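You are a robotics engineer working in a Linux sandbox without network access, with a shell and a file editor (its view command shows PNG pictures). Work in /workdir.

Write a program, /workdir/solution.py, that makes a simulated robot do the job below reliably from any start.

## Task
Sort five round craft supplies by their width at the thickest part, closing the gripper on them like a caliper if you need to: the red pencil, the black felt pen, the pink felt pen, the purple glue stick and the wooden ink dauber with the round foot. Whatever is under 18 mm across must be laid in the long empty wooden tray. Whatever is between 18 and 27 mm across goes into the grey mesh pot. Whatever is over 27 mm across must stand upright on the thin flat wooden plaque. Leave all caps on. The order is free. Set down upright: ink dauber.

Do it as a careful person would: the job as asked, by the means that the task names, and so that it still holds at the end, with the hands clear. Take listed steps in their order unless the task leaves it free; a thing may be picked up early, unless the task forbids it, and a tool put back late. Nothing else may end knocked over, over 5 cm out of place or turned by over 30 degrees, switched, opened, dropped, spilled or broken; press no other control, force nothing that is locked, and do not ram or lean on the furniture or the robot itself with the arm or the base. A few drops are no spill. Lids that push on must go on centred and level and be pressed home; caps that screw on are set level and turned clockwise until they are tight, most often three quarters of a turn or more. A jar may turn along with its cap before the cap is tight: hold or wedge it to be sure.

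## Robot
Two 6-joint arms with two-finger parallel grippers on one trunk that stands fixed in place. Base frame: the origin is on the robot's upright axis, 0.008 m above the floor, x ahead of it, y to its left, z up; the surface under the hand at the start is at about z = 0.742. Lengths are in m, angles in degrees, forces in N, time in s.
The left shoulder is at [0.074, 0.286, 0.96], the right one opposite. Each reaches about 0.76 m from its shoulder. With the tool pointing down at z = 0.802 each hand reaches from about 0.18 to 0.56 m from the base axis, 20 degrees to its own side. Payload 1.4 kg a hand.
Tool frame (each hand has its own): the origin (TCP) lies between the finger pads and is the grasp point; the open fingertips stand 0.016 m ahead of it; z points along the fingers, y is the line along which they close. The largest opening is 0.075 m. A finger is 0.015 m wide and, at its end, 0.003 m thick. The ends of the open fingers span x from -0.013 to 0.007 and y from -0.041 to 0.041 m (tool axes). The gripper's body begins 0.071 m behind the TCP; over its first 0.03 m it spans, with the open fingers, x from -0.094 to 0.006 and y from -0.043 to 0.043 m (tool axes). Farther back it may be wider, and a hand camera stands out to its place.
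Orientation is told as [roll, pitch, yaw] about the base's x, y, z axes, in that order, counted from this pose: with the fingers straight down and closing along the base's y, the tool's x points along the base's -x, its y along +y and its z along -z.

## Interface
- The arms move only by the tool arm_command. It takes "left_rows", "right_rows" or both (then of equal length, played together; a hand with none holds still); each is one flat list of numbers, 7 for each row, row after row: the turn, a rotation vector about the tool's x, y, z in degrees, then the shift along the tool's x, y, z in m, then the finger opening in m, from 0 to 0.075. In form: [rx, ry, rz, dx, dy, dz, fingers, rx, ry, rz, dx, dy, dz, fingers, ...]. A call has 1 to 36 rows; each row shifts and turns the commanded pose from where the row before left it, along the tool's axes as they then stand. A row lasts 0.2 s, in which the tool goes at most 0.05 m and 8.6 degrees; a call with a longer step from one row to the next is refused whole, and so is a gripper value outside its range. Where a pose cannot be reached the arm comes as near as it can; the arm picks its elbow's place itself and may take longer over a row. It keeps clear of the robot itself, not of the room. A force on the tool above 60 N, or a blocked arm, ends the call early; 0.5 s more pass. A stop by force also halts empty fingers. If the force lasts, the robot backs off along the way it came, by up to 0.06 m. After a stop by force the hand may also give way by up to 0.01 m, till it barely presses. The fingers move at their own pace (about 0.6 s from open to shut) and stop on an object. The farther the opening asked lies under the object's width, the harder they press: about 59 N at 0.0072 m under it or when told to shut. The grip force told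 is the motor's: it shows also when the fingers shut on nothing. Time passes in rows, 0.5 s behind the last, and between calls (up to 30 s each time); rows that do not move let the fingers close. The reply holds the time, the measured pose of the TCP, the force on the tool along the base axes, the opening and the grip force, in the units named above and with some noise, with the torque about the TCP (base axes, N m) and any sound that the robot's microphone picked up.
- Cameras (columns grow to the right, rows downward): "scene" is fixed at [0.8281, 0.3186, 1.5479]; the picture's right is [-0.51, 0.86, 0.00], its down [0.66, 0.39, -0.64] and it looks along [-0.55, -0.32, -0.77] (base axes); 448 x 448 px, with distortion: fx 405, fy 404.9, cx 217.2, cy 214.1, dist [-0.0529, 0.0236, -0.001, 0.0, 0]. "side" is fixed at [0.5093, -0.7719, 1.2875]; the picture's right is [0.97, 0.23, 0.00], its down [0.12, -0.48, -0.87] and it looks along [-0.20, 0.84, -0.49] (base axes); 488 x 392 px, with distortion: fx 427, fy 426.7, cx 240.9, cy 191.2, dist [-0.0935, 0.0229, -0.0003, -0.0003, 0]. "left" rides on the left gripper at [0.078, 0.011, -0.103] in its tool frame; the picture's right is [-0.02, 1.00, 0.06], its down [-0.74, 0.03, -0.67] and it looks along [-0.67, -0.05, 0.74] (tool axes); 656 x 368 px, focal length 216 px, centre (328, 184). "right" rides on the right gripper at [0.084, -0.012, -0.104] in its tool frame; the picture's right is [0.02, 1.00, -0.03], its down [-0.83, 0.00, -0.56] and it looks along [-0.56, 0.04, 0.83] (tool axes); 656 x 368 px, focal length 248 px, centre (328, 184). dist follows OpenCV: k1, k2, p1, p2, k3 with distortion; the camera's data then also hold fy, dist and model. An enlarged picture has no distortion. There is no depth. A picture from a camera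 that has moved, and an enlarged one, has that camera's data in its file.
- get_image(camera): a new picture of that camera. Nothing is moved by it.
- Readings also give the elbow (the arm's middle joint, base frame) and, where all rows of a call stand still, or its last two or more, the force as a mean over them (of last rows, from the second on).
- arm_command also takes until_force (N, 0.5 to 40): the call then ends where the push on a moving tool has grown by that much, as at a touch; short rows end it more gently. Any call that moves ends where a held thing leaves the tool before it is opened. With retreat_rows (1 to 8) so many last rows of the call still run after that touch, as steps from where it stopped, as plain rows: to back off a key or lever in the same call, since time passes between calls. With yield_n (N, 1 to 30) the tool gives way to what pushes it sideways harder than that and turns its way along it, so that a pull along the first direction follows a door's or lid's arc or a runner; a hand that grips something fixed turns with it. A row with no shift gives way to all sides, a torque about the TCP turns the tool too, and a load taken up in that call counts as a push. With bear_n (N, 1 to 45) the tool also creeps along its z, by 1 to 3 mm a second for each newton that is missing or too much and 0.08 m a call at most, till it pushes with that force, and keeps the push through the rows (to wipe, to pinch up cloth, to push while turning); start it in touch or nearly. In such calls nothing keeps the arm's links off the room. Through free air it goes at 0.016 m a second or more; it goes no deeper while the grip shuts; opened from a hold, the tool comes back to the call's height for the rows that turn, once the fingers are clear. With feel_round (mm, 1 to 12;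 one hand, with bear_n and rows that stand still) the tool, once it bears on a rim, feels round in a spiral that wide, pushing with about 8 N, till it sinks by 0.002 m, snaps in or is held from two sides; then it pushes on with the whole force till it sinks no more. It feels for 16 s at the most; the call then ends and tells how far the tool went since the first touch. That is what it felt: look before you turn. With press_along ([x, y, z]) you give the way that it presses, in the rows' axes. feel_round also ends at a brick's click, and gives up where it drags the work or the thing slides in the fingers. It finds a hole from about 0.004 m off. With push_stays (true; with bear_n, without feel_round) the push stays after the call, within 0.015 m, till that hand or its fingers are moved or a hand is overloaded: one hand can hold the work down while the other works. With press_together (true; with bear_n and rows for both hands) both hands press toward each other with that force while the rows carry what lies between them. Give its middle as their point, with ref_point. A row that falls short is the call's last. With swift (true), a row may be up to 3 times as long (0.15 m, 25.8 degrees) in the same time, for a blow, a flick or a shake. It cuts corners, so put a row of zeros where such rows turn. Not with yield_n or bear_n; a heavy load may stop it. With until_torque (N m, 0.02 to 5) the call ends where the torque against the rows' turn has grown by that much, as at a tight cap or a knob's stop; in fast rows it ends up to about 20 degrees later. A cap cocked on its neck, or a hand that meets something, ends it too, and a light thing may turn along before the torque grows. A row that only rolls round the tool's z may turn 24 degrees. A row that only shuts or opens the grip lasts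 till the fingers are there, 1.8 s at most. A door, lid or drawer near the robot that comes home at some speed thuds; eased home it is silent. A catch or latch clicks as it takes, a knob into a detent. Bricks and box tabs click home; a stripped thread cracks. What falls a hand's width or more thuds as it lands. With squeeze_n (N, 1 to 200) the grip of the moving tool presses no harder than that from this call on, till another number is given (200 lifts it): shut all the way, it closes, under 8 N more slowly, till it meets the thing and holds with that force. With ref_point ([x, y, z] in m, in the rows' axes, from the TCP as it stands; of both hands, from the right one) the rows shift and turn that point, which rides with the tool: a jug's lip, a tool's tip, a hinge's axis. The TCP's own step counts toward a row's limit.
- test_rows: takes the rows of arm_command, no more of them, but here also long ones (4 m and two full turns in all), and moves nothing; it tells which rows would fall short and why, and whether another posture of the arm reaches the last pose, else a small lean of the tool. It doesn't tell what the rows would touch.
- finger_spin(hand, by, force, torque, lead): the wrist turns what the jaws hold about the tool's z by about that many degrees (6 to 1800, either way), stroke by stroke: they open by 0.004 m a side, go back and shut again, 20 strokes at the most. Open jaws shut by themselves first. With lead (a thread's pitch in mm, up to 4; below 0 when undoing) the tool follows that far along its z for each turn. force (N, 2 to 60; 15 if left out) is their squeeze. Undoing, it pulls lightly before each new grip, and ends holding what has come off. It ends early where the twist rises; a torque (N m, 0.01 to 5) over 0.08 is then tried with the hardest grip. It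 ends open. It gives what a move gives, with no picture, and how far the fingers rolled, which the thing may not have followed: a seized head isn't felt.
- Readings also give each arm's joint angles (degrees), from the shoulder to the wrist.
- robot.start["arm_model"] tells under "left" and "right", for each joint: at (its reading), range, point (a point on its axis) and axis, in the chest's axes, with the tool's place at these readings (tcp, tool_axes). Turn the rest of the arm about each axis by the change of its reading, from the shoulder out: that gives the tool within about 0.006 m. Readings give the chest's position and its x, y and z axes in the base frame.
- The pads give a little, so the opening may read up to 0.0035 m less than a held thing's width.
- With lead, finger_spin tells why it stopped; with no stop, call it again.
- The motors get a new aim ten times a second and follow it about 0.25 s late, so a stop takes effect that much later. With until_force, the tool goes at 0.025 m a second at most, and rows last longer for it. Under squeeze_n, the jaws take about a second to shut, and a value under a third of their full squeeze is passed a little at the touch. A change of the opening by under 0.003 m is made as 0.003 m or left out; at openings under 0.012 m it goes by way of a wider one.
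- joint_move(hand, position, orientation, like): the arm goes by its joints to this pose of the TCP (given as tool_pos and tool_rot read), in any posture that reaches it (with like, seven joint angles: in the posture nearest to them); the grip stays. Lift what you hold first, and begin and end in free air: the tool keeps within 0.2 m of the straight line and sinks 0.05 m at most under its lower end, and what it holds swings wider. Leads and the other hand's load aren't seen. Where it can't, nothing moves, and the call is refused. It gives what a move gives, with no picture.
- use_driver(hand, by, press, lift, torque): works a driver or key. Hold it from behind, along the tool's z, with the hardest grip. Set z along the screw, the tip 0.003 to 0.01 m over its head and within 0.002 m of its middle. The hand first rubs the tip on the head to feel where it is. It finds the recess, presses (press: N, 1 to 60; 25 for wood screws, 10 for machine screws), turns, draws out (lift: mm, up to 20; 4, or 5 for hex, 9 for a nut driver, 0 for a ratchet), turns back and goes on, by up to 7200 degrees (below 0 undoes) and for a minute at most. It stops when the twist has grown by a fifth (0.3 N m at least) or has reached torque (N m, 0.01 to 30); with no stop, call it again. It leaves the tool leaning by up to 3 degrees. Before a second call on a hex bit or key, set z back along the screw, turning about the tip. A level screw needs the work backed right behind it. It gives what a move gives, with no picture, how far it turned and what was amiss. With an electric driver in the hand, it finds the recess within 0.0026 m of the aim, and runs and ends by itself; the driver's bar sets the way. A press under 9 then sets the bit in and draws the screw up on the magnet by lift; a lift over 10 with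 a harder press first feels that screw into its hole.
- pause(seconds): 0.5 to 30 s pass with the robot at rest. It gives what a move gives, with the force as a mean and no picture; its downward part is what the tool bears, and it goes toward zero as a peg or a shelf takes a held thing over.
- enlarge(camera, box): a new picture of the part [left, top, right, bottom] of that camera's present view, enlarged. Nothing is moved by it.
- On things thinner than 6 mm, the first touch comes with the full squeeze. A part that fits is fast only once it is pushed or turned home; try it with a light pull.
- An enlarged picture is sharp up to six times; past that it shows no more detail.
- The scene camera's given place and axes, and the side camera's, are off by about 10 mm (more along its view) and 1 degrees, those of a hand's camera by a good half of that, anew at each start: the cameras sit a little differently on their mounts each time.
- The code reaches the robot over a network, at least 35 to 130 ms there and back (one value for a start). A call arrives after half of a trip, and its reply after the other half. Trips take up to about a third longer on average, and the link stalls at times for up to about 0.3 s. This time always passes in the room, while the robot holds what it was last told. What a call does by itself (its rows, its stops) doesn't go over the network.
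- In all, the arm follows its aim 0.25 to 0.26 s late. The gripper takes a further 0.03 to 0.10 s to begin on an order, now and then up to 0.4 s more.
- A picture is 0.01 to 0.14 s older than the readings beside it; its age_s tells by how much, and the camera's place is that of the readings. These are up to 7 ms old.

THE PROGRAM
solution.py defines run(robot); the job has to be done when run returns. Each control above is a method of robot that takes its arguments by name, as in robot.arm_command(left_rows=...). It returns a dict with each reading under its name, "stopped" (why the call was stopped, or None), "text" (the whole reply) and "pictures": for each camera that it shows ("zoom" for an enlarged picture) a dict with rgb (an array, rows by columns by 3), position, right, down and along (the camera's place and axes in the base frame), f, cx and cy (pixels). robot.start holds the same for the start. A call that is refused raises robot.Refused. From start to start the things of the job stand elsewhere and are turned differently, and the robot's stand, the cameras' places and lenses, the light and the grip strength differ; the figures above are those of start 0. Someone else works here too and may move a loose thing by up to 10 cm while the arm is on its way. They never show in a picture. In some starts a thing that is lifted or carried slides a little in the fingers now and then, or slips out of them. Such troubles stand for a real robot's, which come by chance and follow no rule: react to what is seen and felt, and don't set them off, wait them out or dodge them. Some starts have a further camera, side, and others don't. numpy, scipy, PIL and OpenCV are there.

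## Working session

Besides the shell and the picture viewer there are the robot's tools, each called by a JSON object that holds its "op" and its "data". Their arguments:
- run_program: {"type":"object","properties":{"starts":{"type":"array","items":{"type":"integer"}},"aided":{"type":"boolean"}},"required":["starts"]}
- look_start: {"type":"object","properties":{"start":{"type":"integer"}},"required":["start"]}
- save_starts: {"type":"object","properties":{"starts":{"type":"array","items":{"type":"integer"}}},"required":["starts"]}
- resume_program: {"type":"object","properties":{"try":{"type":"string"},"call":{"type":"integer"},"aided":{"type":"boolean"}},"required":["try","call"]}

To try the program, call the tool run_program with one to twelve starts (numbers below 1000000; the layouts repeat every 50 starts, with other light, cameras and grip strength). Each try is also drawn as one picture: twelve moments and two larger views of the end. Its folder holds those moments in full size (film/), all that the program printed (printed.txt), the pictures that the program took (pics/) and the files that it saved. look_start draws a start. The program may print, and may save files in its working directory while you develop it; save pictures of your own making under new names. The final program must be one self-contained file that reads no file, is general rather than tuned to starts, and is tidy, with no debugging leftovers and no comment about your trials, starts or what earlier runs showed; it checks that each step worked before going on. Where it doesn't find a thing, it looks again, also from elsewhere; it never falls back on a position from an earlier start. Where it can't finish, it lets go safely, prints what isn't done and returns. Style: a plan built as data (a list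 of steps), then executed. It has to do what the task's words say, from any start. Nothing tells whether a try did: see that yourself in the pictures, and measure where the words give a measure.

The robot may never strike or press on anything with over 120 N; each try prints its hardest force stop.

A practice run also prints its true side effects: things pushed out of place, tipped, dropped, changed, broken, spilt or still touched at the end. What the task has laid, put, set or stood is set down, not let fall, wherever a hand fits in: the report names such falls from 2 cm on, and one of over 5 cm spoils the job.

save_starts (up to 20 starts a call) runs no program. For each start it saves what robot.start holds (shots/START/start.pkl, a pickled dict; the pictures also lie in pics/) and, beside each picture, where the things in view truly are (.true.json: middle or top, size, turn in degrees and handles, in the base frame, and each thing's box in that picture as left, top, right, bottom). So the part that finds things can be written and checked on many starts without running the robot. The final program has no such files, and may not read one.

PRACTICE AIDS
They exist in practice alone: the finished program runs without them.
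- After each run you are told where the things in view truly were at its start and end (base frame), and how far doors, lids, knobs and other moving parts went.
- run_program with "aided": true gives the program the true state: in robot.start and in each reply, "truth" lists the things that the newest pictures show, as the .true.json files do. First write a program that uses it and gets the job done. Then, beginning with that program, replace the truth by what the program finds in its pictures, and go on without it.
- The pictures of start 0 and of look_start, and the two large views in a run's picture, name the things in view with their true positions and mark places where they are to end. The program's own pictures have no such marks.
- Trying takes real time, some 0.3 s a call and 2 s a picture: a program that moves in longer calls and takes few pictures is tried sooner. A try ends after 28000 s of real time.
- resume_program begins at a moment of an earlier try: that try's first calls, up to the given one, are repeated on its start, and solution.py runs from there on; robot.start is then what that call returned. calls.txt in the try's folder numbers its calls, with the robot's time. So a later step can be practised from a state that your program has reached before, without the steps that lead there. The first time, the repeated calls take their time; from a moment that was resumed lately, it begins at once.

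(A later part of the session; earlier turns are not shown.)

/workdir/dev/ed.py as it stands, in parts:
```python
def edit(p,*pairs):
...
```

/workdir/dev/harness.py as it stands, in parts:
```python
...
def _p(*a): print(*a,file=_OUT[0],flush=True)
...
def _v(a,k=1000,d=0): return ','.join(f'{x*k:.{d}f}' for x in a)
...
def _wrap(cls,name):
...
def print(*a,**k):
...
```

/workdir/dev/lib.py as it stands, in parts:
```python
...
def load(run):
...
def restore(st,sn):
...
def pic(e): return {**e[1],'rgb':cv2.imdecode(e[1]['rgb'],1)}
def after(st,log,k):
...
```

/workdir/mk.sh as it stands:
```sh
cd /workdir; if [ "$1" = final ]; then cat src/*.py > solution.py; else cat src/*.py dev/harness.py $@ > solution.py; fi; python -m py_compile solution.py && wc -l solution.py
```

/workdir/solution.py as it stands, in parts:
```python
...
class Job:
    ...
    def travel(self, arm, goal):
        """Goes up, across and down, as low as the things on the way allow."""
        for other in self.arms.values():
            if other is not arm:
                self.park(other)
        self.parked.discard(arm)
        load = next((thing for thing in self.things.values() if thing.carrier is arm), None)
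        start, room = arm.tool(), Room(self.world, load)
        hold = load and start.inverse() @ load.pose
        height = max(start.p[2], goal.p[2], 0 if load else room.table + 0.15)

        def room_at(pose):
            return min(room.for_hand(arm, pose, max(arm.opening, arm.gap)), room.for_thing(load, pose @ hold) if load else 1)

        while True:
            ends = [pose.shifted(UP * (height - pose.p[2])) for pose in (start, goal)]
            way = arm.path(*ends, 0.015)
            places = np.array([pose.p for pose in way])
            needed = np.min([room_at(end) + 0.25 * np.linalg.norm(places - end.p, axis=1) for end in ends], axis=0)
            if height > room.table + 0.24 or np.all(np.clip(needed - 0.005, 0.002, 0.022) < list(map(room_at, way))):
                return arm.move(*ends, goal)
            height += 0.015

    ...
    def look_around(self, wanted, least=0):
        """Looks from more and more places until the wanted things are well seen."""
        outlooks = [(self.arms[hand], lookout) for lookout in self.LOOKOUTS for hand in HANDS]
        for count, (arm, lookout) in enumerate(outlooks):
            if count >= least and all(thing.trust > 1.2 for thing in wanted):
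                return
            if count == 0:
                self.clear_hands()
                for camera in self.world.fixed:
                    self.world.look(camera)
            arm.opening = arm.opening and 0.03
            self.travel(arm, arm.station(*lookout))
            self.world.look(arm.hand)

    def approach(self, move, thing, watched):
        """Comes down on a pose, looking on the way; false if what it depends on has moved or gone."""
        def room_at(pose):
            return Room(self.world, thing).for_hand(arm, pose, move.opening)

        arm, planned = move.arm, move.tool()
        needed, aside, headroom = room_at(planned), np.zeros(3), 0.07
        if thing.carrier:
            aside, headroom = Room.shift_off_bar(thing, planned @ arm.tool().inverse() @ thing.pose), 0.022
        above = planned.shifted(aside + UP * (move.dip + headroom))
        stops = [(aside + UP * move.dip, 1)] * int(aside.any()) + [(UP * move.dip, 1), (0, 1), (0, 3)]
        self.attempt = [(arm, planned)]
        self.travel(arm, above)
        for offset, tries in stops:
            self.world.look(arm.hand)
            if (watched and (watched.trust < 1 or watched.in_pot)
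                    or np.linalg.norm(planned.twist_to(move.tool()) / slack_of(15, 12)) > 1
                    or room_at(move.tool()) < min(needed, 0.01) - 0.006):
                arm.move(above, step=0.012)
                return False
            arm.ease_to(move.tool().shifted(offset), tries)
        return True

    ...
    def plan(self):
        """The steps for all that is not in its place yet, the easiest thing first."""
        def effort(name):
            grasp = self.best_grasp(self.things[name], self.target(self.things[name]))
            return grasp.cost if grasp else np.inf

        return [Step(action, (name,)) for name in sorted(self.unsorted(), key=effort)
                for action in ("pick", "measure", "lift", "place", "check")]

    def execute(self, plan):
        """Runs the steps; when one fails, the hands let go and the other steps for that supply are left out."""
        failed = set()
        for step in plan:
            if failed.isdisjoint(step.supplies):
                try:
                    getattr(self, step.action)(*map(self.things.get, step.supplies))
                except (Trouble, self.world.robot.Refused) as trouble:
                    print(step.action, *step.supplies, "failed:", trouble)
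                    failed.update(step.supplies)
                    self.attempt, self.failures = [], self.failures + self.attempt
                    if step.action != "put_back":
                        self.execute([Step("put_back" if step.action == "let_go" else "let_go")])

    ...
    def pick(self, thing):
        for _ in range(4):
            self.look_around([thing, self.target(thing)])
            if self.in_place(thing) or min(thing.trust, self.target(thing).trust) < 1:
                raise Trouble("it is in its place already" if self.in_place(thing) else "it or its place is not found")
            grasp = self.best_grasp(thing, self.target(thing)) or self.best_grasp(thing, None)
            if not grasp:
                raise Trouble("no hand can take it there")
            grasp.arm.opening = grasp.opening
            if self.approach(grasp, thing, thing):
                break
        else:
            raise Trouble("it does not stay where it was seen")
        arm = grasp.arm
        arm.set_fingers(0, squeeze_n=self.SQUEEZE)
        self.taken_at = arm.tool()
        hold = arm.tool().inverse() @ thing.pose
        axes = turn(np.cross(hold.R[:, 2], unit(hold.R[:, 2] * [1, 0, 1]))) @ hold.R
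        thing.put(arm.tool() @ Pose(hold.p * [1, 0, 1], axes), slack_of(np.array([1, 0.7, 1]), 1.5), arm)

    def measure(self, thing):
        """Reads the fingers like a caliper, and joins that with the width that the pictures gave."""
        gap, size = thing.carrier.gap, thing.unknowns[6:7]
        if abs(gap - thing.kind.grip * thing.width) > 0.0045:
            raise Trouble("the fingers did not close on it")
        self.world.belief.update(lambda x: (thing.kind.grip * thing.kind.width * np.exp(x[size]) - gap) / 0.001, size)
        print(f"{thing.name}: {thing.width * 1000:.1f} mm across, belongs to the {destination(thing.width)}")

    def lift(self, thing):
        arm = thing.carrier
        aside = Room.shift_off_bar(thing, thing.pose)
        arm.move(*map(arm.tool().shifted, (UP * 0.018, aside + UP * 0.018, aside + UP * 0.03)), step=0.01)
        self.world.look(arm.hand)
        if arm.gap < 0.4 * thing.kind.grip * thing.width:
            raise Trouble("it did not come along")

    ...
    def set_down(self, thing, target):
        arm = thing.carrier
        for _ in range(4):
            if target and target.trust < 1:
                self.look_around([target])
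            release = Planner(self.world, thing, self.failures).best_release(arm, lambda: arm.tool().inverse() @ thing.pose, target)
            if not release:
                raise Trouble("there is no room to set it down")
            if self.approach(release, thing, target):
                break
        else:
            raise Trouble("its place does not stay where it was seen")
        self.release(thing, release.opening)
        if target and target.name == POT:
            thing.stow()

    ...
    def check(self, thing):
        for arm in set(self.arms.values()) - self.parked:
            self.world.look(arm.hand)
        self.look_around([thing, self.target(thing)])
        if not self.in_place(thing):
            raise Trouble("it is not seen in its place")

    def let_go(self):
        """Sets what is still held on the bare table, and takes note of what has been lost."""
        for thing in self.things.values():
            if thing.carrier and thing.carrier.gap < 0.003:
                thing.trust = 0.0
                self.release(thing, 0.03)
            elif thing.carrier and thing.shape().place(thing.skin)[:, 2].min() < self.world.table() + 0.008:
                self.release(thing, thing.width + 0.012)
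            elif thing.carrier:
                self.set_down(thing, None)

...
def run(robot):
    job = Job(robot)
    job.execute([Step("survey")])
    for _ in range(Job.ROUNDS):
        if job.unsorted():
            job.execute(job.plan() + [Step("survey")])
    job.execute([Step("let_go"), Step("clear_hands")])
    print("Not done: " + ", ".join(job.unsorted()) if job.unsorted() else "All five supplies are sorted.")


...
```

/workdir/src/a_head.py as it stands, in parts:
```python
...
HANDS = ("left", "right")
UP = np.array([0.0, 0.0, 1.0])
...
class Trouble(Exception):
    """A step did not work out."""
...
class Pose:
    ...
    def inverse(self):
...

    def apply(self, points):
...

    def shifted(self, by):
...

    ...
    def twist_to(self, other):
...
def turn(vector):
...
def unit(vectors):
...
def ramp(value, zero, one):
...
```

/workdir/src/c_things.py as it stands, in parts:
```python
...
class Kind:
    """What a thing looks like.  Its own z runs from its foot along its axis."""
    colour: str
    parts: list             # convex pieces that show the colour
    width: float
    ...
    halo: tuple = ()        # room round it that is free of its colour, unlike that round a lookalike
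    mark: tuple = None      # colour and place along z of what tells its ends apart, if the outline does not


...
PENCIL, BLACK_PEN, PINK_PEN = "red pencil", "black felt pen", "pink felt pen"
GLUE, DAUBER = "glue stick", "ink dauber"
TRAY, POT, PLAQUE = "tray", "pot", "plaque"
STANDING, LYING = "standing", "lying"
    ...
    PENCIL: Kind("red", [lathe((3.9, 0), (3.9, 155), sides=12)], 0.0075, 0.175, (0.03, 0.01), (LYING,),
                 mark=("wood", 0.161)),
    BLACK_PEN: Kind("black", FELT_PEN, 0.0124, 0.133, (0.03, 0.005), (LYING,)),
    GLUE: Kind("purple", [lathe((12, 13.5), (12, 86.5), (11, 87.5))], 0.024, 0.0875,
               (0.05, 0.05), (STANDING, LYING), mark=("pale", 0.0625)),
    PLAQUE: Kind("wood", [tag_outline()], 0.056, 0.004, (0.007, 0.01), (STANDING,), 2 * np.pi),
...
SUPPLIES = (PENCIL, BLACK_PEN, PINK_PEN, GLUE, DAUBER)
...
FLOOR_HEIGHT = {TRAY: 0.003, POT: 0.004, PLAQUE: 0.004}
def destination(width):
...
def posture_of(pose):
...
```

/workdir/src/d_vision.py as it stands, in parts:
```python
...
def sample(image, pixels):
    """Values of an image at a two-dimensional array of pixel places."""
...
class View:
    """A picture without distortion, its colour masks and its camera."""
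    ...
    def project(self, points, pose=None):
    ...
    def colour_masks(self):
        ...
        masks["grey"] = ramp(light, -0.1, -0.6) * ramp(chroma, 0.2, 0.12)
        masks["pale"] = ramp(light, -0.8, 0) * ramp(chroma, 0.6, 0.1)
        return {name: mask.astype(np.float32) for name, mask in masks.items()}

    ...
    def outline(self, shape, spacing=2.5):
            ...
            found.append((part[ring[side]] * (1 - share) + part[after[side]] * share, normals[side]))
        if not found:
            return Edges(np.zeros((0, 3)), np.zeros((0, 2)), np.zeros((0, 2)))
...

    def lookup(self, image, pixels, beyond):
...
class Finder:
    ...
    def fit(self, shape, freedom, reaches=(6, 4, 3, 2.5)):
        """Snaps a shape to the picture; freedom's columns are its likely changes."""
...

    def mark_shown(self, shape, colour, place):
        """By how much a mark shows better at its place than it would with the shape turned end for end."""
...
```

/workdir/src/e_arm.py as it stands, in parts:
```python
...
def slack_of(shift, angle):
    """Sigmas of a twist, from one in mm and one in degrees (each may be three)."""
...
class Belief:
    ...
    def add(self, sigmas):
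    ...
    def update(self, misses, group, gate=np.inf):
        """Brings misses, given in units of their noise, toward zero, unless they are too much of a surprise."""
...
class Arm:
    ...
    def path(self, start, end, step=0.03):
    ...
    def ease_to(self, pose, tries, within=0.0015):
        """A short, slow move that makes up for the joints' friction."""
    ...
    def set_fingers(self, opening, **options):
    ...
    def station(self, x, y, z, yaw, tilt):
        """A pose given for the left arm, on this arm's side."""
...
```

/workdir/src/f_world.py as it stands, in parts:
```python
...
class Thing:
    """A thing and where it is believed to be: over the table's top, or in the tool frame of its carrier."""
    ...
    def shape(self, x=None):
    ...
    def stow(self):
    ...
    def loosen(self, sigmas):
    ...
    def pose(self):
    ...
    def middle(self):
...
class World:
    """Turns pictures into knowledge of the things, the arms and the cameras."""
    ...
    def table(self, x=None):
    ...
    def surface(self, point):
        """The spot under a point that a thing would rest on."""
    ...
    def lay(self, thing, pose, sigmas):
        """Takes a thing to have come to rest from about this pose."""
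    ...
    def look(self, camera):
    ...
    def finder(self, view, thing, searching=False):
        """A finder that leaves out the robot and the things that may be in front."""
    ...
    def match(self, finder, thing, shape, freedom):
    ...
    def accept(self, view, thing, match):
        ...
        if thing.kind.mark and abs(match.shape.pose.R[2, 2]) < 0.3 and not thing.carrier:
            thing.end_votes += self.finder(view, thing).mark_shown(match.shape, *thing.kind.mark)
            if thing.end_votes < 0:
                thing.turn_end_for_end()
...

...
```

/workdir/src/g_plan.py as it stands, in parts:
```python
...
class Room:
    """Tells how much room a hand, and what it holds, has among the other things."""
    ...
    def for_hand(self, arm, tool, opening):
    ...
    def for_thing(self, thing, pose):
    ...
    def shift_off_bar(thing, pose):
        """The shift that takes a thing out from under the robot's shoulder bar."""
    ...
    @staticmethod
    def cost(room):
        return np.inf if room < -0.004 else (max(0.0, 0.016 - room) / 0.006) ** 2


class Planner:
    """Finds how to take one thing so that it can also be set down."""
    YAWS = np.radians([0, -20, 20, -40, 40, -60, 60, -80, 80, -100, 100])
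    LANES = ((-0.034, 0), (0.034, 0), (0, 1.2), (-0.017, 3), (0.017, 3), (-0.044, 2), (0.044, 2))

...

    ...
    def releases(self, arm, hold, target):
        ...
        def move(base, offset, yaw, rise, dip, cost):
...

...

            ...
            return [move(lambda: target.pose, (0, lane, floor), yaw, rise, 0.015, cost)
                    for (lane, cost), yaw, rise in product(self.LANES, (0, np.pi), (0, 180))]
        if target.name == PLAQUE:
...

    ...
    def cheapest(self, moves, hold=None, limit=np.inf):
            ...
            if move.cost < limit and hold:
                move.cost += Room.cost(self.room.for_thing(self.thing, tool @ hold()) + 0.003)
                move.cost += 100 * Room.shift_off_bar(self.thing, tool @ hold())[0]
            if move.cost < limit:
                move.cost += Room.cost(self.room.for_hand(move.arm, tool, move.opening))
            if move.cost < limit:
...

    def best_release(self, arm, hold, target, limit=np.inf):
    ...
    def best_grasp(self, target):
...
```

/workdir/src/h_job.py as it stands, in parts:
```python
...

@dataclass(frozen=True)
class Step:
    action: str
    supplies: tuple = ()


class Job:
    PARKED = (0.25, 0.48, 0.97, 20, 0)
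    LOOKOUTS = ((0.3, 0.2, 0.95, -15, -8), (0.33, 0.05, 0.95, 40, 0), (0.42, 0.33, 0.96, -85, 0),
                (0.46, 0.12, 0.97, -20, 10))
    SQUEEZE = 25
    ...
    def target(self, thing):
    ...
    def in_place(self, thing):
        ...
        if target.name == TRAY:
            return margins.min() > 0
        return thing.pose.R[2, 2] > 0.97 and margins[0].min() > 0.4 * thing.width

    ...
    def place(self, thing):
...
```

View /workdir/dev/a.png

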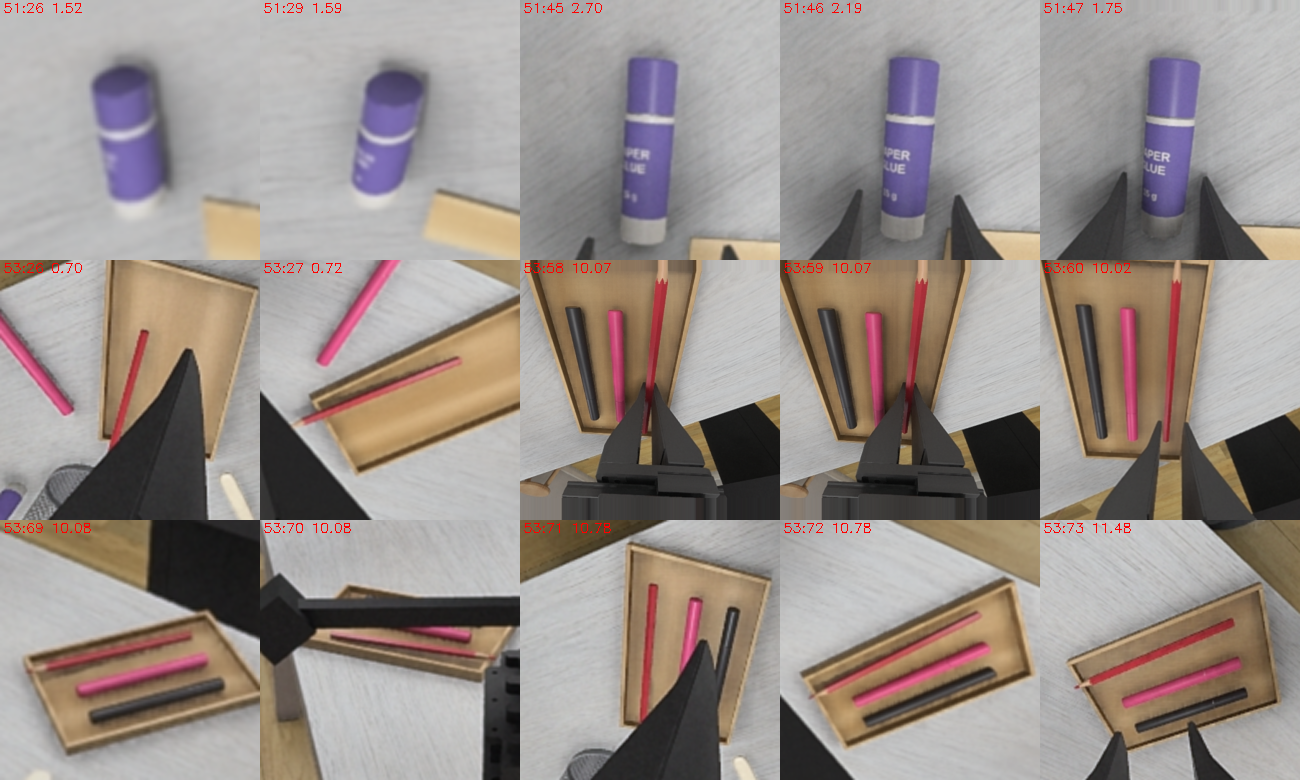

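```bash
cd /workdir && export OMP_NUM_THREADS=1; cat > dev/e1.py <<'E'
exec(open('/workdir/dev/ed.py').read())
edit('src/c_things.py',
("""@dataclass(frozen=True)
class Kind:""",'''@dataclass(frozen=True)
class Mark:
    """What tells the ends of a thing apart: a patch that differs from what lies a step to either side of it."""
    span: tuple             # along the thing's axis
    radius: float
    step: tuple             # across and along the axis


@dataclass(frozen=True)
class Kind:'''),
("    mark: tuple = None      # colour and place along z of what tells its ends apart, if the outline does not","    mark: Mark = None"),
('mark=("wood", 0.161)','mark=Mark((0.160, 0.173), 0, (0.007, 0))'),
('mark=("pale", 0.0625)','mark=Mark((0.06, 0.065), 0.012, (0, 0.005))'))
edit('src/d_vision.py',
(("    def mark_shown(",None),'''    def mark_shown(self, shape, mark):
        """By how much a mark shows better at its place than it would with the shape turned end for end."""
        heights, places = np.vstack(shape.parts)[:, 2], np.linspace(*mark.span, 9)
        along = shape.pose.R[:, 2]
        across = unit(np.cross(along, self.view.pose.p - shape.middle))
        points = shape.place(np.array([places, heights.min() + heights.max() - places])[..., None] * UP)
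        points += np.cross(across, along) * mark.radius
        pixels = np.array([self.view.project(points + way * np.dot(mark.step, [across, along]))[0] for way in (0, -1, 1)])
        patch, *sides = (sample(self.view.rgb, row) for row in pixels)
        shown = ramp(np.linalg.norm(patch - sides, axis=-1).min(axis=0).mean(axis=1), 0, 0.3)
        shown[self.view.lookup(self.hidden, pixels, 1).any(axis=(0, 2))] = 0.25
        return shown[0] - shown[1]
'''),
("""        masks["pale"] = ramp(light, -0.8, 0) * ramp(chroma, 0.6, 0.1)\n""",""))
edit('src/f_world.py',
("            thing.end_votes += self.finder(view, thing).mark_shown(match.shape, *thing.kind.mark)\n",
 "            vote = self.finder(view, thing).mark_shown(match.shape, thing.kind.mark)\n            thing.end_votes = min(thing.end_votes, 1.5) + vote\n"))
edit('src/g_plan.py',
("    LANES = ((-0.034, 0), (0.034, 0), (0, 1.2), (-0.017, 3), (0.017, 3), (-0.044, 2), (0.044, 2))",
 "    LANES = {side * lane: cost for side in (-1, 1)\n             for lane, cost in ((0.034, 0), (0, 1.2), (0.043, 2), (0.026, 2.5), (0.009, 2.5), (0.017, 3))}"),
("product(self.LANES, ","product(self.LANES.items(), "),
("Room.cost(self.room.for_thing(self.thing, tool @ hold()) + 0.003)","Room.cost(self.room.for_thing(self.thing, tool @ hold()), 0, 0.013)"),
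("Room.cost(self.room.for_hand(move.arm, tool, move.opening))","Room.cost(self.room.for_hand(move.arm, tool, move.opening), -0.004, 0.016)"),
("""    def cost(room):
        return np.inf if room < -0.004 else (max(0.0, 0.016 - room) / 0.006) ** 2""","""    def cost(room, least, enough):
        return np.inf if room < least else (max(0.0, enough - room) / 0.006) ** 2"""))
edit('src/h_job.py',("            return margins.min() > 0\n","            return margins.min() > 0 and np.ptp(ends[:, 1]) < 0.03\n"))
E
python dev/e1.py; cat > dev/mk1.py <<'E'
exec(open('/workdir/dev/lib.py').read())
R={}
for d in sys.argv[1:]:
    st,log=load(d)
    for k in range(1,len(log)-1,1 if '015' in d else 3):
        T=log[k][3]
        w=restore(st,log[k+1][2]);w0=restore(st,log[k][2]);cam=log[k][0]
        v=View(pic(log[k]),w.table(),w.whites.get(cam));arm=w.arms.get(cam)
        for h in HANDS: w.arms[h].read,w.arms[h].slopes,w.arms[h].gap=w0.arms[h].read,w0.arms[h].slopes,w0.arms[h].gap
        for n in (PENCIL,GLUE):
            t=w.things[n]
            if n not in T or not t.anchor or t.carrier or w0.things[n].carrier or t.trust<1 or posture_of(t.pose)!=LYING: continue
            w2,v=after(st,log,k);t=w2.things[n]
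            if not t.anchor or t.trust<1 or posture_of(t.pose)!=LYING: continue
            f=w2.finder(v,t);m=f.fit(t.shape(),np.diag(np.r_[slack_of(2,1),.01,.005]))
            if m.quality<.5: continue
            off=np.mean([w2.things[q].middle-T[q]['centre'] for q in (TRAY,PLAQUE,POT) if q in T] or [np.zeros(3)],axis=0)
            a=t.pose.apply(UP*t.length*(.45 if n==GLUE else .5))
            wrong=abs((a-T[n]['centre']-off)@t.pose.R[:,2])>.012
            key=(n,'tray' if w2.surface(t.middle)[2]>w2.table() else 'table','hand' if arm else cam)
            R.setdefault(key,[]).append(f.mark_shown(m.shape,t.kind.mark)*(-1 if wrong else 1))
for k,v in sorted(R.items()): print(k,len(v),np.percentile(v,[0,5,25,50,75,100])*100,(np.array(v)<0).sum())
E
(python dev/mk1.py runs/015_start* > /tmp/o1 &  python dev/mk1.py runs/01[34]_start* > /tmp/o2; wait); cat /tmp/o1 /tmp/o2
```

```text
('glue stick', 'table', 'hand') 66 [ 0.   0.  86.5 96.  97.3 99.1] 0
('glue stick', 'table', 'scene') 1 [17.9 17.9 17.9 17.9 17.9 17.9] 0
('glue stick', 'table', 'side') 1 [75. 75. 75. 75. 75. 75.] 0
('red pencil', 'table', 'hand') 91 [-50.4  -5.7  17.3  74.4  75.   98.1] 5
('red pencil', 'table', 'scene') 2 [62.6 63.8 68.9 75.3 81.7 88.1] 0
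('red pencil', 'table', 'side') 5 [-10.9  -8.7   0.   63.   83.9  86. ] 1
('red pencil', 'tray', 'hand') 58 [-6.2  0.   0.   4.3 17.8 79.5] 2
('red pencil', 'tray', 'scene') 5 [ 0.   0.   0.   9.  10.8 11.9] 0
('red pencil', 'tray', 'side') 4 [ 0.   4.  20.2 51.  75.  75. ] 0
('red pencil', 'table', 'hand') 68 [-25.    0.   16.6  66.6  75.   94.3] 3
('red pencil', 'table', 'side') 14 [-75.  -28.4  29.5  67.   83.2  95.7] 2
('red pencil', 'tray', 'hand') 60 [ 0.   0.   0.   0.  32.1 75. ] 0
('red pencil', 'tray', 'scene') 1 [10.3 10.3 10.3 10.3 10.3 10.3] 0
('red pencil', 'tray', 'side') 3 [0. 0. 0. 0. 0. 0.] 0
```

```bash
cd /workdir && sed -i 's/min(thing.end_votes, 1.5)/min(thing.end_votes, 2.5)/' src/f_world.py && cat > dev/inj_move.py <<'E'

_DONE=set()
def _shift(j,t):
    if t.name in _DONE or not t.anchor: return
    _DONE.add(t.name);rng=np.random.default_rng(int(abs(t.middle[0])*1e7));room=Room(j.world,t);old=t.anchor;m=t.middle
    for _ in range(200):
        a=rng.uniform(0,6.3);d=rng.uniform(.02,.1)*np.array([np.cos(a),np.sin(a),0]);R=turn(UP*rng.uniform(-.5,.5));c=old.apply(UP*t.length/2)
        t.anchor=Pose(c+d+R@(old.p-c),R@old.R);P=t.shape().place(t.skin)
        if P[:,0].min()>.19 and P[:,0].max()<.63 and np.linalg.norm(P[::5,None,:2]-room.points[None,::5,:2],axis=2).min()>.012 and j.world.surface(t.middle)[2]<=j.world.table()+(t.name in FLOOR_HEIGHT): break
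    else: t.anchor=old
    t.home=t.middle;_p('INJECTED MOVE',t.name,_v(t.middle-m))
@_wrap(Job,'pick')
def _(old,j,t):
    _shift(j,t);return old(j,t)
@_wrap(Job,'place')
def _(old,j,t):
    _shift(j,j.target(t));return old(j,t)
E
sh mk.sh dev/inj_move.py
```

```text
1532 solution.py
```

{"op": "run_program", "data": {"starts": [54,55,56,57], "aided": true}}

```text
start 54: the program ran to its end; ended at 418 s after 203 calls; force stops 0; side effects: none; picture: runs/016_start54/film.png
truly, at the start (base frame, m): black felt pen middle [0.317, 0.184, 0.746], turned -96.0 degrees; pencil tray top [0.413, 0.057, 0.743], turned 175.0 degrees; pink felt pen middle [0.276, -0.104, 0.746], turned -96.0 degrees; red pencil middle [0.378, -0.191, 0.744], turned 96.0 degrees; ink dauber middle [0.443, -0.191, 0.773], turned -151.0 degrees; plaque 2 face top [0.494, -0.324, 0.744], turned 124.0 degrees; glue stick middle [0.443, -0.336, 0.778], turned -80.0 degrees; pen pot top [0.55, -0.127, 0.745], turned 94.0 degrees; glue stick cap middle [0.443, -0.336, 0.813], turned -80.0 degrees; black felt pen cap middle [0.266, 0.189, 0.746], turned -96.0 degrees; pink felt pen cap middle [0.226, -0.098, 0.746], turned -96.0 degrees; crumpled pink paper ball middle [0.458, -0.417, 0.754], turned -150.0 degrees; wooden plaque middle [0.494, -0.324, 0.742], turned 124.0 degrees; pencil tray middle [0.413, 0.057, 0.746], turned 175.0 degrees; pen pot middle [0.55, -0.127, 0.792], turned 94.0 degrees; rubber stamp middle [0.608, -0.403, 0.777], turned -141.0 degrees
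truly, at the end (base frame, m): black felt pen middle [0.412, 0.022, 0.749], turned -95.0 degrees; pencil tray top [0.413, 0.057, 0.743], turned 175.0 degrees; pink felt pen middle [0.418, 0.091, 0.749], turned -95.0 degrees; red pencil middle [0.409, 0.055, 0.747], turned 176.0 degrees; ink dauber middle [0.49, -0.322, 0.777], turned -170.0 degrees; plaque 2 face top [0.494, -0.324, 0.744], turned 124.0 degrees; glue stick middle [0.55, -0.129, 0.782], turned -76.0 degrees; pen pot top [0.55, -0.127, 0.745], turned 94.0 degrees; crumpled pink paper ball middle [0.458, -0.417, 0.754], turned -150.0 degrees; wooden plaque middle [0.494, -0.324, 0.742], turned 124.0 degrees; crumpled green paper ball middle [0.564, 0.642, 0.753], turned -69.0 degrees; rubber stamp middle [0.608, -0.403, 0.777], turned -141.0 degrees
truly, parts that move: ink pad lid turns from 0 (shut) to 120 (open) degrees: -0 at the start, -0 to -0 on the way, -0 at the end; sharpener crank turns from 0 (shut) to 360 (open) degrees: 0 at the start, 0 to 0 on the way, 0 at the end

start 55: the program ran to its end; ended at 401 s after 191 calls; force stops 0; side effects: none; picture: runs/016_start55/film.png
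truly, at the start (base frame, m): black felt pen middle [0.265, 0.244, 0.747], turned -94.0 degrees; pencil tray top [0.319, 0.085, 0.744], turned 178.0 degrees; pink felt pen middle [0.234, -0.044, 0.747], turned -94.0 degrees; red pencil middle [0.318, -0.183, 0.744], turned -9.0 degrees; ink dauber middle [0.3, -0.336, 0.773], turned -30.0 degrees; plaque 2 face top [0.468, -0.223, 0.745], turned 148.0 degrees; glue stick middle [0.397, -0.139, 0.778], turned -101.0 degrees; pen pot top [0.517, -0.029, 0.745], turned -101.0 degrees; glue stick cap middle [0.397, -0.139, 0.812], turned -101.0 degrees; black felt pen cap middle [0.214, 0.248, 0.747], turned -94.0 degrees; pink felt pen cap middle [0.184, -0.041, 0.747], turned -94.0 degrees; wooden plaque middle [0.468, -0.223, 0.743], turned 148.0 degrees; pencil tray middle [0.319, 0.085, 0.747], turned 178.0 degrees; pen pot middle [0.517, -0.029, 0.788], turned -101.0 degrees; rubber stamp middle [0.551, -0.274, 0.778], turned -114.0 degrees; crumpled pink paper ball middle [0.48, -0.393, 0.753], turned -38.0 degrees
truly, at the end (base frame, m): black felt pen middle [0.326, 0.121, 0.75], turned -93.0 degrees; pencil tray top [0.319, 0.085, 0.744], turned 178.0 degrees; pink felt pen middle [0.32, 0.049, 0.75], turned -92.0 degrees; red pencil middle [0.319, 0.086, 0.747], turned -2.0 degrees; ink dauber middle [0.466, -0.222, 0.777], turned -10.0 degrees; plaque 2 face top [0.468, -0.223, 0.745], turned 148.0 degrees; glue stick middle [0.517, -0.03, 0.781], turned -84.0 degrees; pen pot top [0.517, -0.029, 0.745], turned -101.0 degrees; crumpled pink paper ball middle [0.48, -0.393, 0.753], turned -38.0 degrees; wooden plaque middle [0.468, -0.223, 0.743], turned 148.0 degrees; crumpled green paper ball middle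 [0.528, 0.679, 0.755], turned -94.0 degrees; rubber stamp middle [0.551, -0.274, 0.778], turned -114.0 degrees; black felt pen cap middle [0.276, 0.124, 0.75], turned -93.0 degrees; sharpener crank middle [0.64, -0.447, 0.795], turned to 0.0 degrees (shut 0.0, open 360.0); shavings tray middle [0.632, -0.397, 0.766], turned -94.0 degrees
truly, parts that move: sharpener crank turns from 0 (shut) to 360 (open) degrees: 0 at the start, 0 to 0 on the way, 0 at the end; ink pad lid turns from 0 (shut) to 120 (open) degrees: -0 at the start, -0 to -0 on the way, -0 at the end

start 56: the program ran to its end; ended at 381 s after 196 calls; force stops 0; side effects: none; picture: runs/016_start56/film.png
truly, at the start (base frame, m): black felt pen middle [0.256, 0.284, 0.75], turned -87.0 degrees; pencil tray top [0.359, 0.16, 0.747], turned -25.0 degrees; pink felt pen middle [0.259, -0.007, 0.75], turned -87.0 degrees; red pencil middle [0.35, -0.168, 0.747], turned -29.0 degrees; ink dauber middle [0.425, -0.116, 0.776], turned 97.0 degrees; plaque 2 face top [0.505, -0.044, 0.748], turned 159.0 degrees; glue stick middle [0.451, -0.197, 0.783], turned -72.0 degrees; pen pot top [0.404, -0.01, 0.748], turned 6.0 degrees; pink felt pen cap middle [0.209, -0.009, 0.75], turned -87.0 degrees; glue stick cap middle [0.451, -0.197, 0.82], turned -72.0 degrees; pen pot middle [0.404, -0.01, 0.79], turned 6.0 degrees; pencil tray middle [0.359, 0.16, 0.75], turned -25.0 degrees; black felt pen cap middle [0.205, 0.281, 0.75], turned -87.0 degrees; wooden plaque middle [0.505, -0.044, 0.746], turned 159.0 degrees; crumpled pink paper ball middle [0.499, -0.239, 0.758], turned -99.0 degrees; bone folder middle [0.589, 0.177, 0.747], turned -60.0 degrees
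truly, at the end (base frame, m): black felt pen middle [0.349, 0.128, 0.753], turned -115.0 degrees; pencil tray top [0.359, 0.16, 0.747], turned -25.0 degrees; pink felt pen middle [0.361, 0.16, 0.753], turned -115.0 degrees; red pencil middle [0.372, 0.192, 0.75], turned -25.0 degrees; ink dauber middle [0.508, -0.045, 0.78], turned 99.0 degrees; plaque 2 face top [0.505, -0.044, 0.748], turned 159.0 degrees; glue stick middle [0.401, -0.013, 0.787], turned -51.0 degrees; pen pot top [0.404, -0.01, 0.748], turned 6.0 degrees; crumpled green paper ball middle [0.418, 0.7, 0.757], turned -101.0 degrees; pink felt pen cap middle [0.315, 0.181, 0.753], turned -115.0 degrees; black felt pen cap middle [0.303, 0.149, 0.753], turned -115.0 degrees; pencil tray middle [0.359, 0.16, 0.75], turned -25.0 degrees; crumpled pink paper ball middle [0.499, -0.239, 0.758], turned -99.0 degrees; cotton swab middle [0.598, 0.605, 0.788], turned -46.0 degrees; cotton swab middle [0.597, 0.61, 0.784], turned -71.0 degrees; cotton swab middle [0.599, 0.61, 0.784], turned -115.0 degrees
truly, parts that move: ink pad lid turns from 0 (shut) to 120 (open) degrees: -0 at the start, -0 to -0 on the way, -0 at the end

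start 57: the program ran to its end; ended at 409 s after 204 calls; force stops 0; side effects: none; picture: runs/016_start57/film.png
truly, at the start (base frame, m): black felt pen middle [0.251, 0.26, 0.75], turned -88.0 degrees; pencil tray top [0.284, 0.115, 0.747], turned -116.0 degrees; pink felt pen middle [0.251, -0.03, 0.75], turned -88.0 degrees; red pencil middle [0.333, -0.137, 0.747], turned 169.0 degrees; ink dauber middle [0.433, -0.102, 0.776], turned 25.0 degrees; plaque 2 face top [0.507, -0.164, 0.748], turned -169.0 degrees; glue stick middle [0.372, -0.269, 0.785], turned -105.0 degrees; pen pot top [0.488, -0.028, 0.748], turned 72.0 degrees; glue stick cap middle [0.372, -0.269, 0.823], turned -105.0 degrees; black felt pen cap middle [0.2, 0.259, 0.75], turned -88.0 degrees; pink felt pen cap middle [0.2, -0.031, 0.75], turned -88.0 degrees; pencil tray middle [0.284, 0.115, 0.75], turned -116.0 degrees; pen pot middle [0.488, -0.028, 0.793], turned 72.0 degrees; wooden plaque middle [0.507, -0.164, 0.746], turned -169.0 degrees; crumpled pink paper ball middle [0.482, -0.339, 0.757], turned -112.0 degrees; lilac blossom paper middle [0.601, 0.412, 0.745], its own corners [[0.634, 0.488, 0.744], [0.639, 0.338, 0.744], [0.639, 0.338, 0.744], [0.634, 0.488, 0.744]], 51% lying open
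truly, at the end (base frame, m): black felt pen middle [0.317, 0.1, 0.753], turned -26.0 degrees; pencil tray top [0.287, 0.113, 0.747], turned -116.0 degrees; pink felt pen middle [0.285, 0.109, 0.753], turned 153.0 degrees; red pencil middle [0.255, 0.127, 0.75], turned -116.0 degrees; ink dauber middle [0.507, -0.165, 0.78], turned -7.0 degrees; plaque 2 face top [0.507, -0.163, 0.748], turned -169.0 degrees; glue stick middle [0.486, -0.03, 0.789], turned -78.0 degrees; pen pot top [0.488, -0.028, 0.748], turned 72.0 degrees; crumpled pink paper ball middle [0.482, -0.339, 0.757], turned -112.0 degrees; cotton swab middle [0.59, 0.531, 0.783], turned -104.0 degrees; crumpled green paper ball middle [0.468, 0.72, 0.756], turned -88.0 degrees; cotton swab middle [0.592, 0.522, 0.783], turned -135.0 degrees; cotton swab middle [0.591, 0.524, 0.781], turned 172.0 degrees; pink felt pen cap middle [0.308, 0.154, 0.753], turned 153.0 degrees; cotton swab middle [0.596, 0.525, 0.782], turned -116.0 degrees; cotton swab middle [0.597, 0.528, 0.783], turned -161.0 degrees
truly, parts that move: ink pad lid turns from 0 (shut) to 120 (open) degrees: -0 at the start, -0 to -0 on the way, -0 at the end; sharpener crank turns from 0 (shut) to 360 (open) degrees: 0 at the start, 0 to 0 on the way, 0 at the end
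```

```bash
cd /workdir && for d in runs/016*; do echo $d; grep -n -E "INJ|TROUB|CRASH|-> False|thud|PRINT (All|Not)" $d/out.txt | cut -c1-75 | sed 's/INJECTED MOVE//' | tr '\n' '|'; echo; done
```

```text
runs/016_start54
15: ink dauber 64,-29,0|22:  -> False 0.3,1.3,103.0,0.5,-0.2,0.1|50: plaque -5,41,0|57:  -> False -0.9,41.3,35.2,-0.0,-0.4,5.7|83: black felt pen 91,-19,0|91:  -> False 0.1,-1.8,101.4,-0.3,-0.3,-0.0|119: tray -28,-27,0|126:  -> False -2.0,-1.8,38.1,0.1,-1.4,0.2|153: red pencil -65,-23,0|161:  -> False -63.4,-26.8,103.4,-0.0,-0.8,-16.5|212: pink felt pen -9,-24,-0|224:  -> False -4.1,4.2,90.8,0.7,0.5,-0.0|274: glue stick -73,-57,0|282:  -> False -71.9,-58.8,105.0,0.3,-0.6,0.2|310: pot 33,34,0|320:  -> False -3.3,-1.6,116.5,-0.1,0.1,0.1|363:PRINT All five supplies are sorted.|
runs/016_start55
19: ink dauber -41,34,0|27:  -> False -42.5,33.2,104.1,-0.4,-0.0,0.3|56: plaque 66,-9,0|63:  -> False 68.7,-12.3,30.0,-0.3,0.9,-3.0|80: pink felt pen 43,2,-0|90:  -> False 42.9,-1.8,93.3,-0.6,0.3,-19.8|118: tray 20,-14,0|125:  -> False 15.0,-14.5,39.8,0.4,-0.1,-4.1|142: black felt pen 52,30,0|150:  -> False 49.8,29.2,101.9,-0.2,-0.2,26.3|203: glue stick 16,-35,0|211:  -> False 18.0,-33.3,103.7,0.3,-0.2,0.3|241: pot -56,22,0|248:  -> False -1.5,0.0,121.0,0.6,0.7,-0.2|274: red pencil -19,-35,0|282:  -> False -16.5,-33.7,102.6,0.2,-0.5,27.6|349:PRINT All five supplies are sorted.|
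runs/016_start56
15: ink dauber -36,-8,0|22:  -> False -34.1,-8.4,103.9,0.1,-0.3,-0.3|50: plaque 42,47,0|57:  -> False 1.5,-2.5,41.8,0.5,-0.3,-0.1|86: glue stick 28,-7,0|93:  -> False 28.7,-7.2,97.0,-0.2,0.7,0.3|121: pot -30,24,0|128:  -> False 0.9,-1.6,127.1,0.0,0.0,-0.3|157: black felt pen 47,64,-0|165:  -> False 48.9,66.5,102.1,0.3,-0.8,23.6|195: tray 48,25,0|202:  -> False 1.5,-2.4,39.5,-0.6,-0.6,0.3|229: red pencil 69,59,0|236:  -> False 66.3,60.0,87.6,-0.4,-0.1,16.6|284: pink felt pen 4,-53,-0|291:  -> False 5.5,-48.3,103.4,0.2,-0.4,5.6|354:PRINT All five supplies are sorted.|
runs/016_start57
15: ink dauber -84,51,0|22:  -> False -82.2,50.2,103.4,0.2,-0.4,-0.2|50: plaque -22,1,0|63:  -> False -22.9,2.2,24.1,-0.4,1.0,1.3|89: glue stick 54,-45,0|96:  -> False 1.7,1.2,96.6,0.1,0.3,0.0|125: pot -12,37,0|135:  -> False 0.3,-2.3,129.6,-0.2,0.3,-0.2|164: black felt pen 25,68,-0|172:  -> False 22.0,67.7,100.4,0.0,-0.4,11.9|202: tray 19,-8,0|212:  -> False 1.9,3.3,34.2,0.5,0.3,0.1|237: red pencil -33,-83,-0|245:  -> False -31.3,-83.8,102.0,0.3,-0.4,4.4|293: pink felt pen 49,-16,-0|305:  -> False -0.1,0.6,92.4,0.9,0.5,0.1|367:PRINT All five supplies are sorted.|
```

```bash
cd /workdir && export OMP_NUM_THREADS=1; cp -r src dev/src_v16; cat > src/h_job.py <<'E'


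# --------------------------------------------------------------------------- the steps

@dataclass(frozen=True)
class Step:
    action: str             # the name of a method of Job
    supplies: tuple = ()


STEPS_FOR_A_SUPPLY = ("pick", "measure", "lift", "place", "check")
AFTER_FAILURE = {"let_go": [Step("put_back")], "put_back": []}


class Job:
    """Builds plans and carries out their steps."""
    PARKED = (0.25, 0.48, 0.97, 20, 0)
    LOOKOUTS = ((0.3, 0.2, 0.95, -15, -8), (0.33, 0.05, 0.95, 40, 0), (0.42, 0.33, 0.96, -85, 0),
                (0.46, 0.12, 0.97, -20, 10))
    SQUEEZE = 25
    PAD_GIVE = 0.0004
    APPROACHES = 4
    ROUNDS = 5

    def __init__(self, robot):
        self.world = World(robot)
        self.things, self.arms = self.world.things, self.world.arms
        self.parked = set()
        self.attempt, self.failures = [], []
        self.taken_at = None

    # ---- planning

    def target(self, thing):
        return self.things[destination(thing.width)]

    def in_place(self, thing):
        target = self.target(thing)
        if thing.carrier or not (thing.sure and target.sure):
            return False
        if thing.in_pot or target.name == POT:
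            return thing.in_pot
        ends = target.pose.inverse().apply(thing.pose.apply(np.outer([0, thing.length], UP)))
        margins = target.half_size - np.abs(ends[:, :2])
        if target.name == TRAY:
            return margins.min() > 0 and np.ptp(ends[:, 1]) < 0.03
        return thing.pose.R[2, 2] > 0.97 and margins[0].min() > 0.4 * thing.width

    def unsorted(self):
        return [name for name in SUPPLIES if not self.in_place(self.things[name])]

    def planner(self, thing):
        return Planner(self.world, thing, self.failures)

    def plan(self):
        """The steps for all that is not in its place yet, the easiest thing first."""
        def effort(name):
            thing = self.things[name]
            target = self.target(thing)
            grasp = thing.anchor and thing.sure and target.sure and self.planner(thing).best_grasp(target)
            return grasp.cost if grasp else np.inf

        order = sorted(self.unsorted(), key=effort)
        return [Step(action, (name,)) for name in order for action in STEPS_FOR_A_SUPPLY] + [Step("survey")]

    def execute(self, plan):
        """Runs the steps; when one fails, the hands let go and the other steps for that supply are left out."""
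        failed = set()
        for step in plan:
            if not failed.isdisjoint(step.supplies):
                continue
            try:
                getattr(self, step.action)(*map(self.things.get, step.supplies))
            except (Trouble, self.world.robot.Refused) as trouble:
                print(step.action, *step.supplies, "given up:", trouble)
                failed.update(step.supplies)
                self.attempt, self.failures = [], self.failures + self.attempt
                self.execute(AFTER_FAILURE.get(step.action, [Step("let_go")]))

    # ---- getting about

    def travel(self, arm, goal):
        """Goes up, across and down, as low as the things on the way allow."""
        def room_at(pose):
            for_hand = room.for_hand(arm, pose, max(arm.opening, arm.gap))
            return min(for_hand, room.for_thing(load, pose @ load.in_hand())) if load else for_hand

        for other in self.arms.values():
            if other is not arm:
                self.park(other)
        self.parked.discard(arm)
        load = next((thing for thing in self.things.values() if thing.carrier is arm), None)
        start, room = arm.tool(), Room(self.world, load)
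        height = max(start.p[2], goal.p[2], 0 if load else room.table + 0.15)
        while True:
            ends = [pose.shifted(UP * (height - pose.p[2])) for pose in (start, goal)]
            way = arm.path(*ends, 0.015)
            places = np.array([pose.p for pose in way])
            needed = np.min([room_at(end) + 0.25 * np.linalg.norm(places - end.p, axis=1) for end in ends], axis=0)
            if height > room.table + 0.24 or np.all(np.clip(needed - 0.005, 0.002, 0.022) < list(map(room_at, way))):
                break
            height += 0.015
        arm.move(*ends, goal)

    def park(self, arm):
        if arm not in self.parked:
            tool = arm.tool()
            arm.move(tool.shifted(UP * max(0, self.world.table() + 0.19 - tool.p[2])), arm.station(*self.PARKED))
            self.parked.add(arm)

    def look_around(self, wanted, least=0):
        """Looks from more and more places until the wanted things are well seen."""
        outlooks = [(self.arms[hand], lookout) for lookout in self.LOOKOUTS for hand in HANDS]
        for count, (arm, lookout) in enumerate(outlooks):
            if count >= least and all(thing.sure for thing in wanted):
                break
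            if count == 0:
                self.clear_hands()
                for camera in self.world.fixed:
                    self.world.look(camera)
            arm.opening = min(arm.opening, 0.03)
            self.travel(arm, arm.station(*lookout))
            self.world.look(arm.hand)
        missing = [thing.name for thing in wanted if not thing.sure]
        if missing:
            raise Trouble("not found: " + ", ".join(missing))

    def approach(self, move, thing, watched):
        """Comes down on a pose, looking on the way; false if what it depends on has moved or gone."""
        def room_at(pose):
            return Room(self.world, thing).for_hand(arm, pose, move.opening)

        arm, planned = move.arm, move.tool()
        needed, aside, headroom = room_at(planned), np.zeros(3), 0.07
        if thing.carrier:
            aside, headroom = Room.shift_off_bar(thing, planned @ thing.in_hand()), 0.022
        above = planned.shifted(aside + UP * (move.dip + headroom))
        stops = [(UP * move.dip, 1), (0, 1), (0, 3)]
        if aside.any():
            stops.insert(0, (aside + UP * move.dip, 1))
        self.attempt = [(arm, planned)]
        self.travel(arm, above)
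        for offset, tries in stops:
            self.world.look(arm.hand)
            if (watched and (watched.in_pot or not watched.sure)
                    or np.linalg.norm(planned.twist_to(move.tool()) / slack_of(15, 12)) > 1
                    or room_at(move.tool()) < min(needed, 0.01) - 0.006):
                arm.move(above, step=0.012)
                return False
            arm.ease_to(move.tool().shifted(offset), tries)
        return True

    def set_down(self, thing, target):
        """Sets a held thing on the target, or on the bare table if that is None."""
        for _ in range(self.APPROACHES):
            self.look_around([target] if target else [])
            release = self.planner(thing).best_release(thing.carrier, thing.in_hand, target)
            if not release:
                raise Trouble("this grip cannot set it down there")
            if self.approach(release, thing, target):
                return self.release(thing, release.opening, into_pot=target is self.things[POT])
        raise Trouble("its place does not stay where it was seen")

    def release(self, thing, opening, into_pot=False):
        arm = thing.carrier
        if into_pot:
            thing.stow()
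        else:
            self.world.lay(thing, thing.pose, self.world.SETTLING)
        thing.trust = min(thing.trust, Thing.LIKELY)
        arm.set_fingers(max(opening, arm.gap + 0.008))
        arm.move(arm.tool().shifted(UP * 0.08), step=0.012)

    # ---- the actions that steps name

    def survey(self):
        """Makes sure anew of where everything is."""
        for thing in self.things.values():
            thing.trust = min(thing.trust, Thing.LIKELY)
        self.look_around(self.things.values(), least=2)

    def pick(self, thing):
        """Grips a thing so that it can go to its place, or else to a handier spot on the table."""
        for _ in range(self.APPROACHES):
            self.look_around([thing, self.target(thing)])
            if thing.in_pot or self.in_place(thing):
                raise Trouble("it has got to its place meanwhile")
            planner = self.planner(thing)
            grasp = planner.best_grasp(self.target(thing)) or planner.best_grasp(None)
            if not grasp:
                raise Trouble("no hand can take it where it is")
            grasp.arm.opening = grasp.opening
            if self.approach(grasp, thing, thing):
                thing.take(grasp.arm)
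                self.taken_at = grasp.arm.tool()
                return grasp.arm.set_fingers(0, squeeze_n=self.SQUEEZE)
        raise Trouble("it does not stay where it was seen")

    def measure(self, thing):
        """Reads the fingers like a caliper; where they are not on the thickest part, the pictures' width holds."""
        reading, size = thing.carrier.gap + self.PAD_GIVE, thing.unknowns[6:7]
        if abs(reading - thing.kind.grip * thing.width) > 0.0045:
            raise Trouble("the fingers did not close on it")
        if thing.kind.grip == 1:
            self.world.belief.loosen(size, [0.03])
            self.world.belief.update(lambda x: (thing.kind.width * np.exp(x[size]) - reading) / 0.0005, size)
        print(f"{thing.name}: {thing.width * 1000:.1f} mm across, goes to the {destination(thing.width)}")

    def lift(self, thing):
        arm, aside = thing.carrier, Room.shift_off_bar(thing, thing.pose)
        arm.move(*map(arm.tool().shifted, (UP * 0.018, aside + UP * 0.018, aside + UP * 0.03)), step=0.01)
        self.world.look(arm.hand)
        if arm.gap < 0.4 * thing.kind.grip * thing.width:
            raise Trouble("it did not come along")

    def place(self, thing):
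        self.set_down(thing, self.target(thing))

    def check(self, thing):
        for arm in set(self.arms.values()) - self.parked:
            self.world.look(arm.hand)
        self.look_around([thing, self.target(thing)])
        if not self.in_place(thing):
            raise Trouble("it is not seen in its place")

    def let_go(self):
        """Sets what is still held on the bare table, and takes note of what has been lost."""
        for thing in self.world.carried():
            if thing.carrier.gap < 0.003:
                thing.trust = 0.0
                self.release(thing, 0.03)
            elif thing.shape().place(thing.skin)[:, 2].min() < self.world.table() + 0.008:
                self.release(thing, thing.width + 0.012)
            else:
                self.set_down(thing, None)

    def put_back(self):
        """Returns what is still held to where it was taken."""
        for thing in self.world.carried():
            self.travel(thing.carrier, self.taken_at)
            self.release(thing, thing.width + 0.012)

    def clear_hands(self):
        for arm in self.arms.values():
            self.park(arm)


def run(robot):
    job = Job(robot)
    plan = [Step("survey")]
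    for _ in range(Job.ROUNDS + 1):
        job.execute(plan)
        if not job.unsorted():
            break
        plan = job.plan()
    job.execute([Step("let_go"), Step("clear_hands")])
    left_over = job.unsorted()
    print("Not done: " + ", ".join(left_over) if left_over else "All five supplies are sorted.")
E
sed -n '276,292p' runs/015_start51/out.txt | cut -c1-200; grep -h -A4 "left the tool" runs/011_start12/out.txt | cut -c1-170 | head
```

```text
STEP let_go cpu 38
  approach right 388,49,827 yaw 47 tilt 64 open 34 dip 20 cost 4.0
    #153 321s r n27 p 382.3,47.2,893.6 r 3,-68,46 F 1,-0,2 g 0.0/38 
  [48] right 0.1s glue:0/82! pot:90/51 red:84/31
       err table 0.7417 tray -6,9,-2 | pink -4,10,-1 | red -5,10,-2 | blac -5,10,-1 | glue -18,233,72 HELD tilt 8/90 foot 0.738 in 34.3,-0.0,15.8 | plaq -4,9,-1 | ink -3,9,-1 | pot -5,9,-1
    #155 323s r n5 p 377.0,49.8,869.2 r 6,-68,44 F 1,-0,3 g 0.0/38 
  [49] right 0.1s tray:88/48 pink:61/36 glue:0/87! pot:89/61
       err table 0.7416 tray -6,9,-2 | pink -4,11,-0 | red -5,10,-2 | blac -5,10,-1 | glue -23,236,48 HELD tilt 8/90 foot 0.738 in 34.2,-0.0,15.8 | plaq -3,9,-1 | ink -3,9,-1 | pot -5,8,-1
    #157 324s r n4 p 376.9,49.9,849.6 r 6,-69,44 F -1,-0,4 g 0.0/38 
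  [50] right 0.1s tray:75/62 glue:0/84! pot:90/69
       err table 0.7417 tray -6,9,-2 | pink -4,11,-0 | red -5,10,-2 | blac -5,10,-1 | glue -23,237,29 HELD tilt 8/90 foot 0.738 in 34.2,-0.0,15.8 | plaq -3,9,-1 | ink -3,9,-1 | pot -4,8,-1
  -> True -1.4,0.3,-0.2,-0.1,0.1,0.3
    #159 326s r n3 p 376.8,49.4,849.0 r 6,-69,43 F -0,0,2 g 34.0/0 
    #160 328s r n9 p 375.0,46.7,922.2 r 6,-68,44 F 0,0,-4 g 34.0/0 
STEP pick ink dauber cpu 38
TROUBLE pick ink dauber no hand can take it there
PRINT pick ink dauber failed: no hand can take it there
    #92 183s l n17 p 407.6,-63.4,933.3 r -1,-26,-47 F 0,1,-0 g 0.0/13 stopped in row 5 (left hand): the held thing left the tool; the commanded pose is now the measured o
TROUBLE place glue stick the left arm stopped: stopped in row 5 (left hand): the held thing left the tool; the commanded pose is now the measured one
PRINT place glue stick failed: the left arm stopped: stopped in row 5 (left hand): the held thing left the tool; the commanded pose is now the measured one
STEP let_go cpu 16
    #93 184s l n3 p 407.8,-63.2,933.3 r -1,-26,-47 F -0,0,0 g 30.1/0 
    #94 187s l n9 p 409.3,-63.7,1007.7 r -1,-27,-47 F 5,-5,3 g 30.1/0 
STEP survey cpu 16
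```

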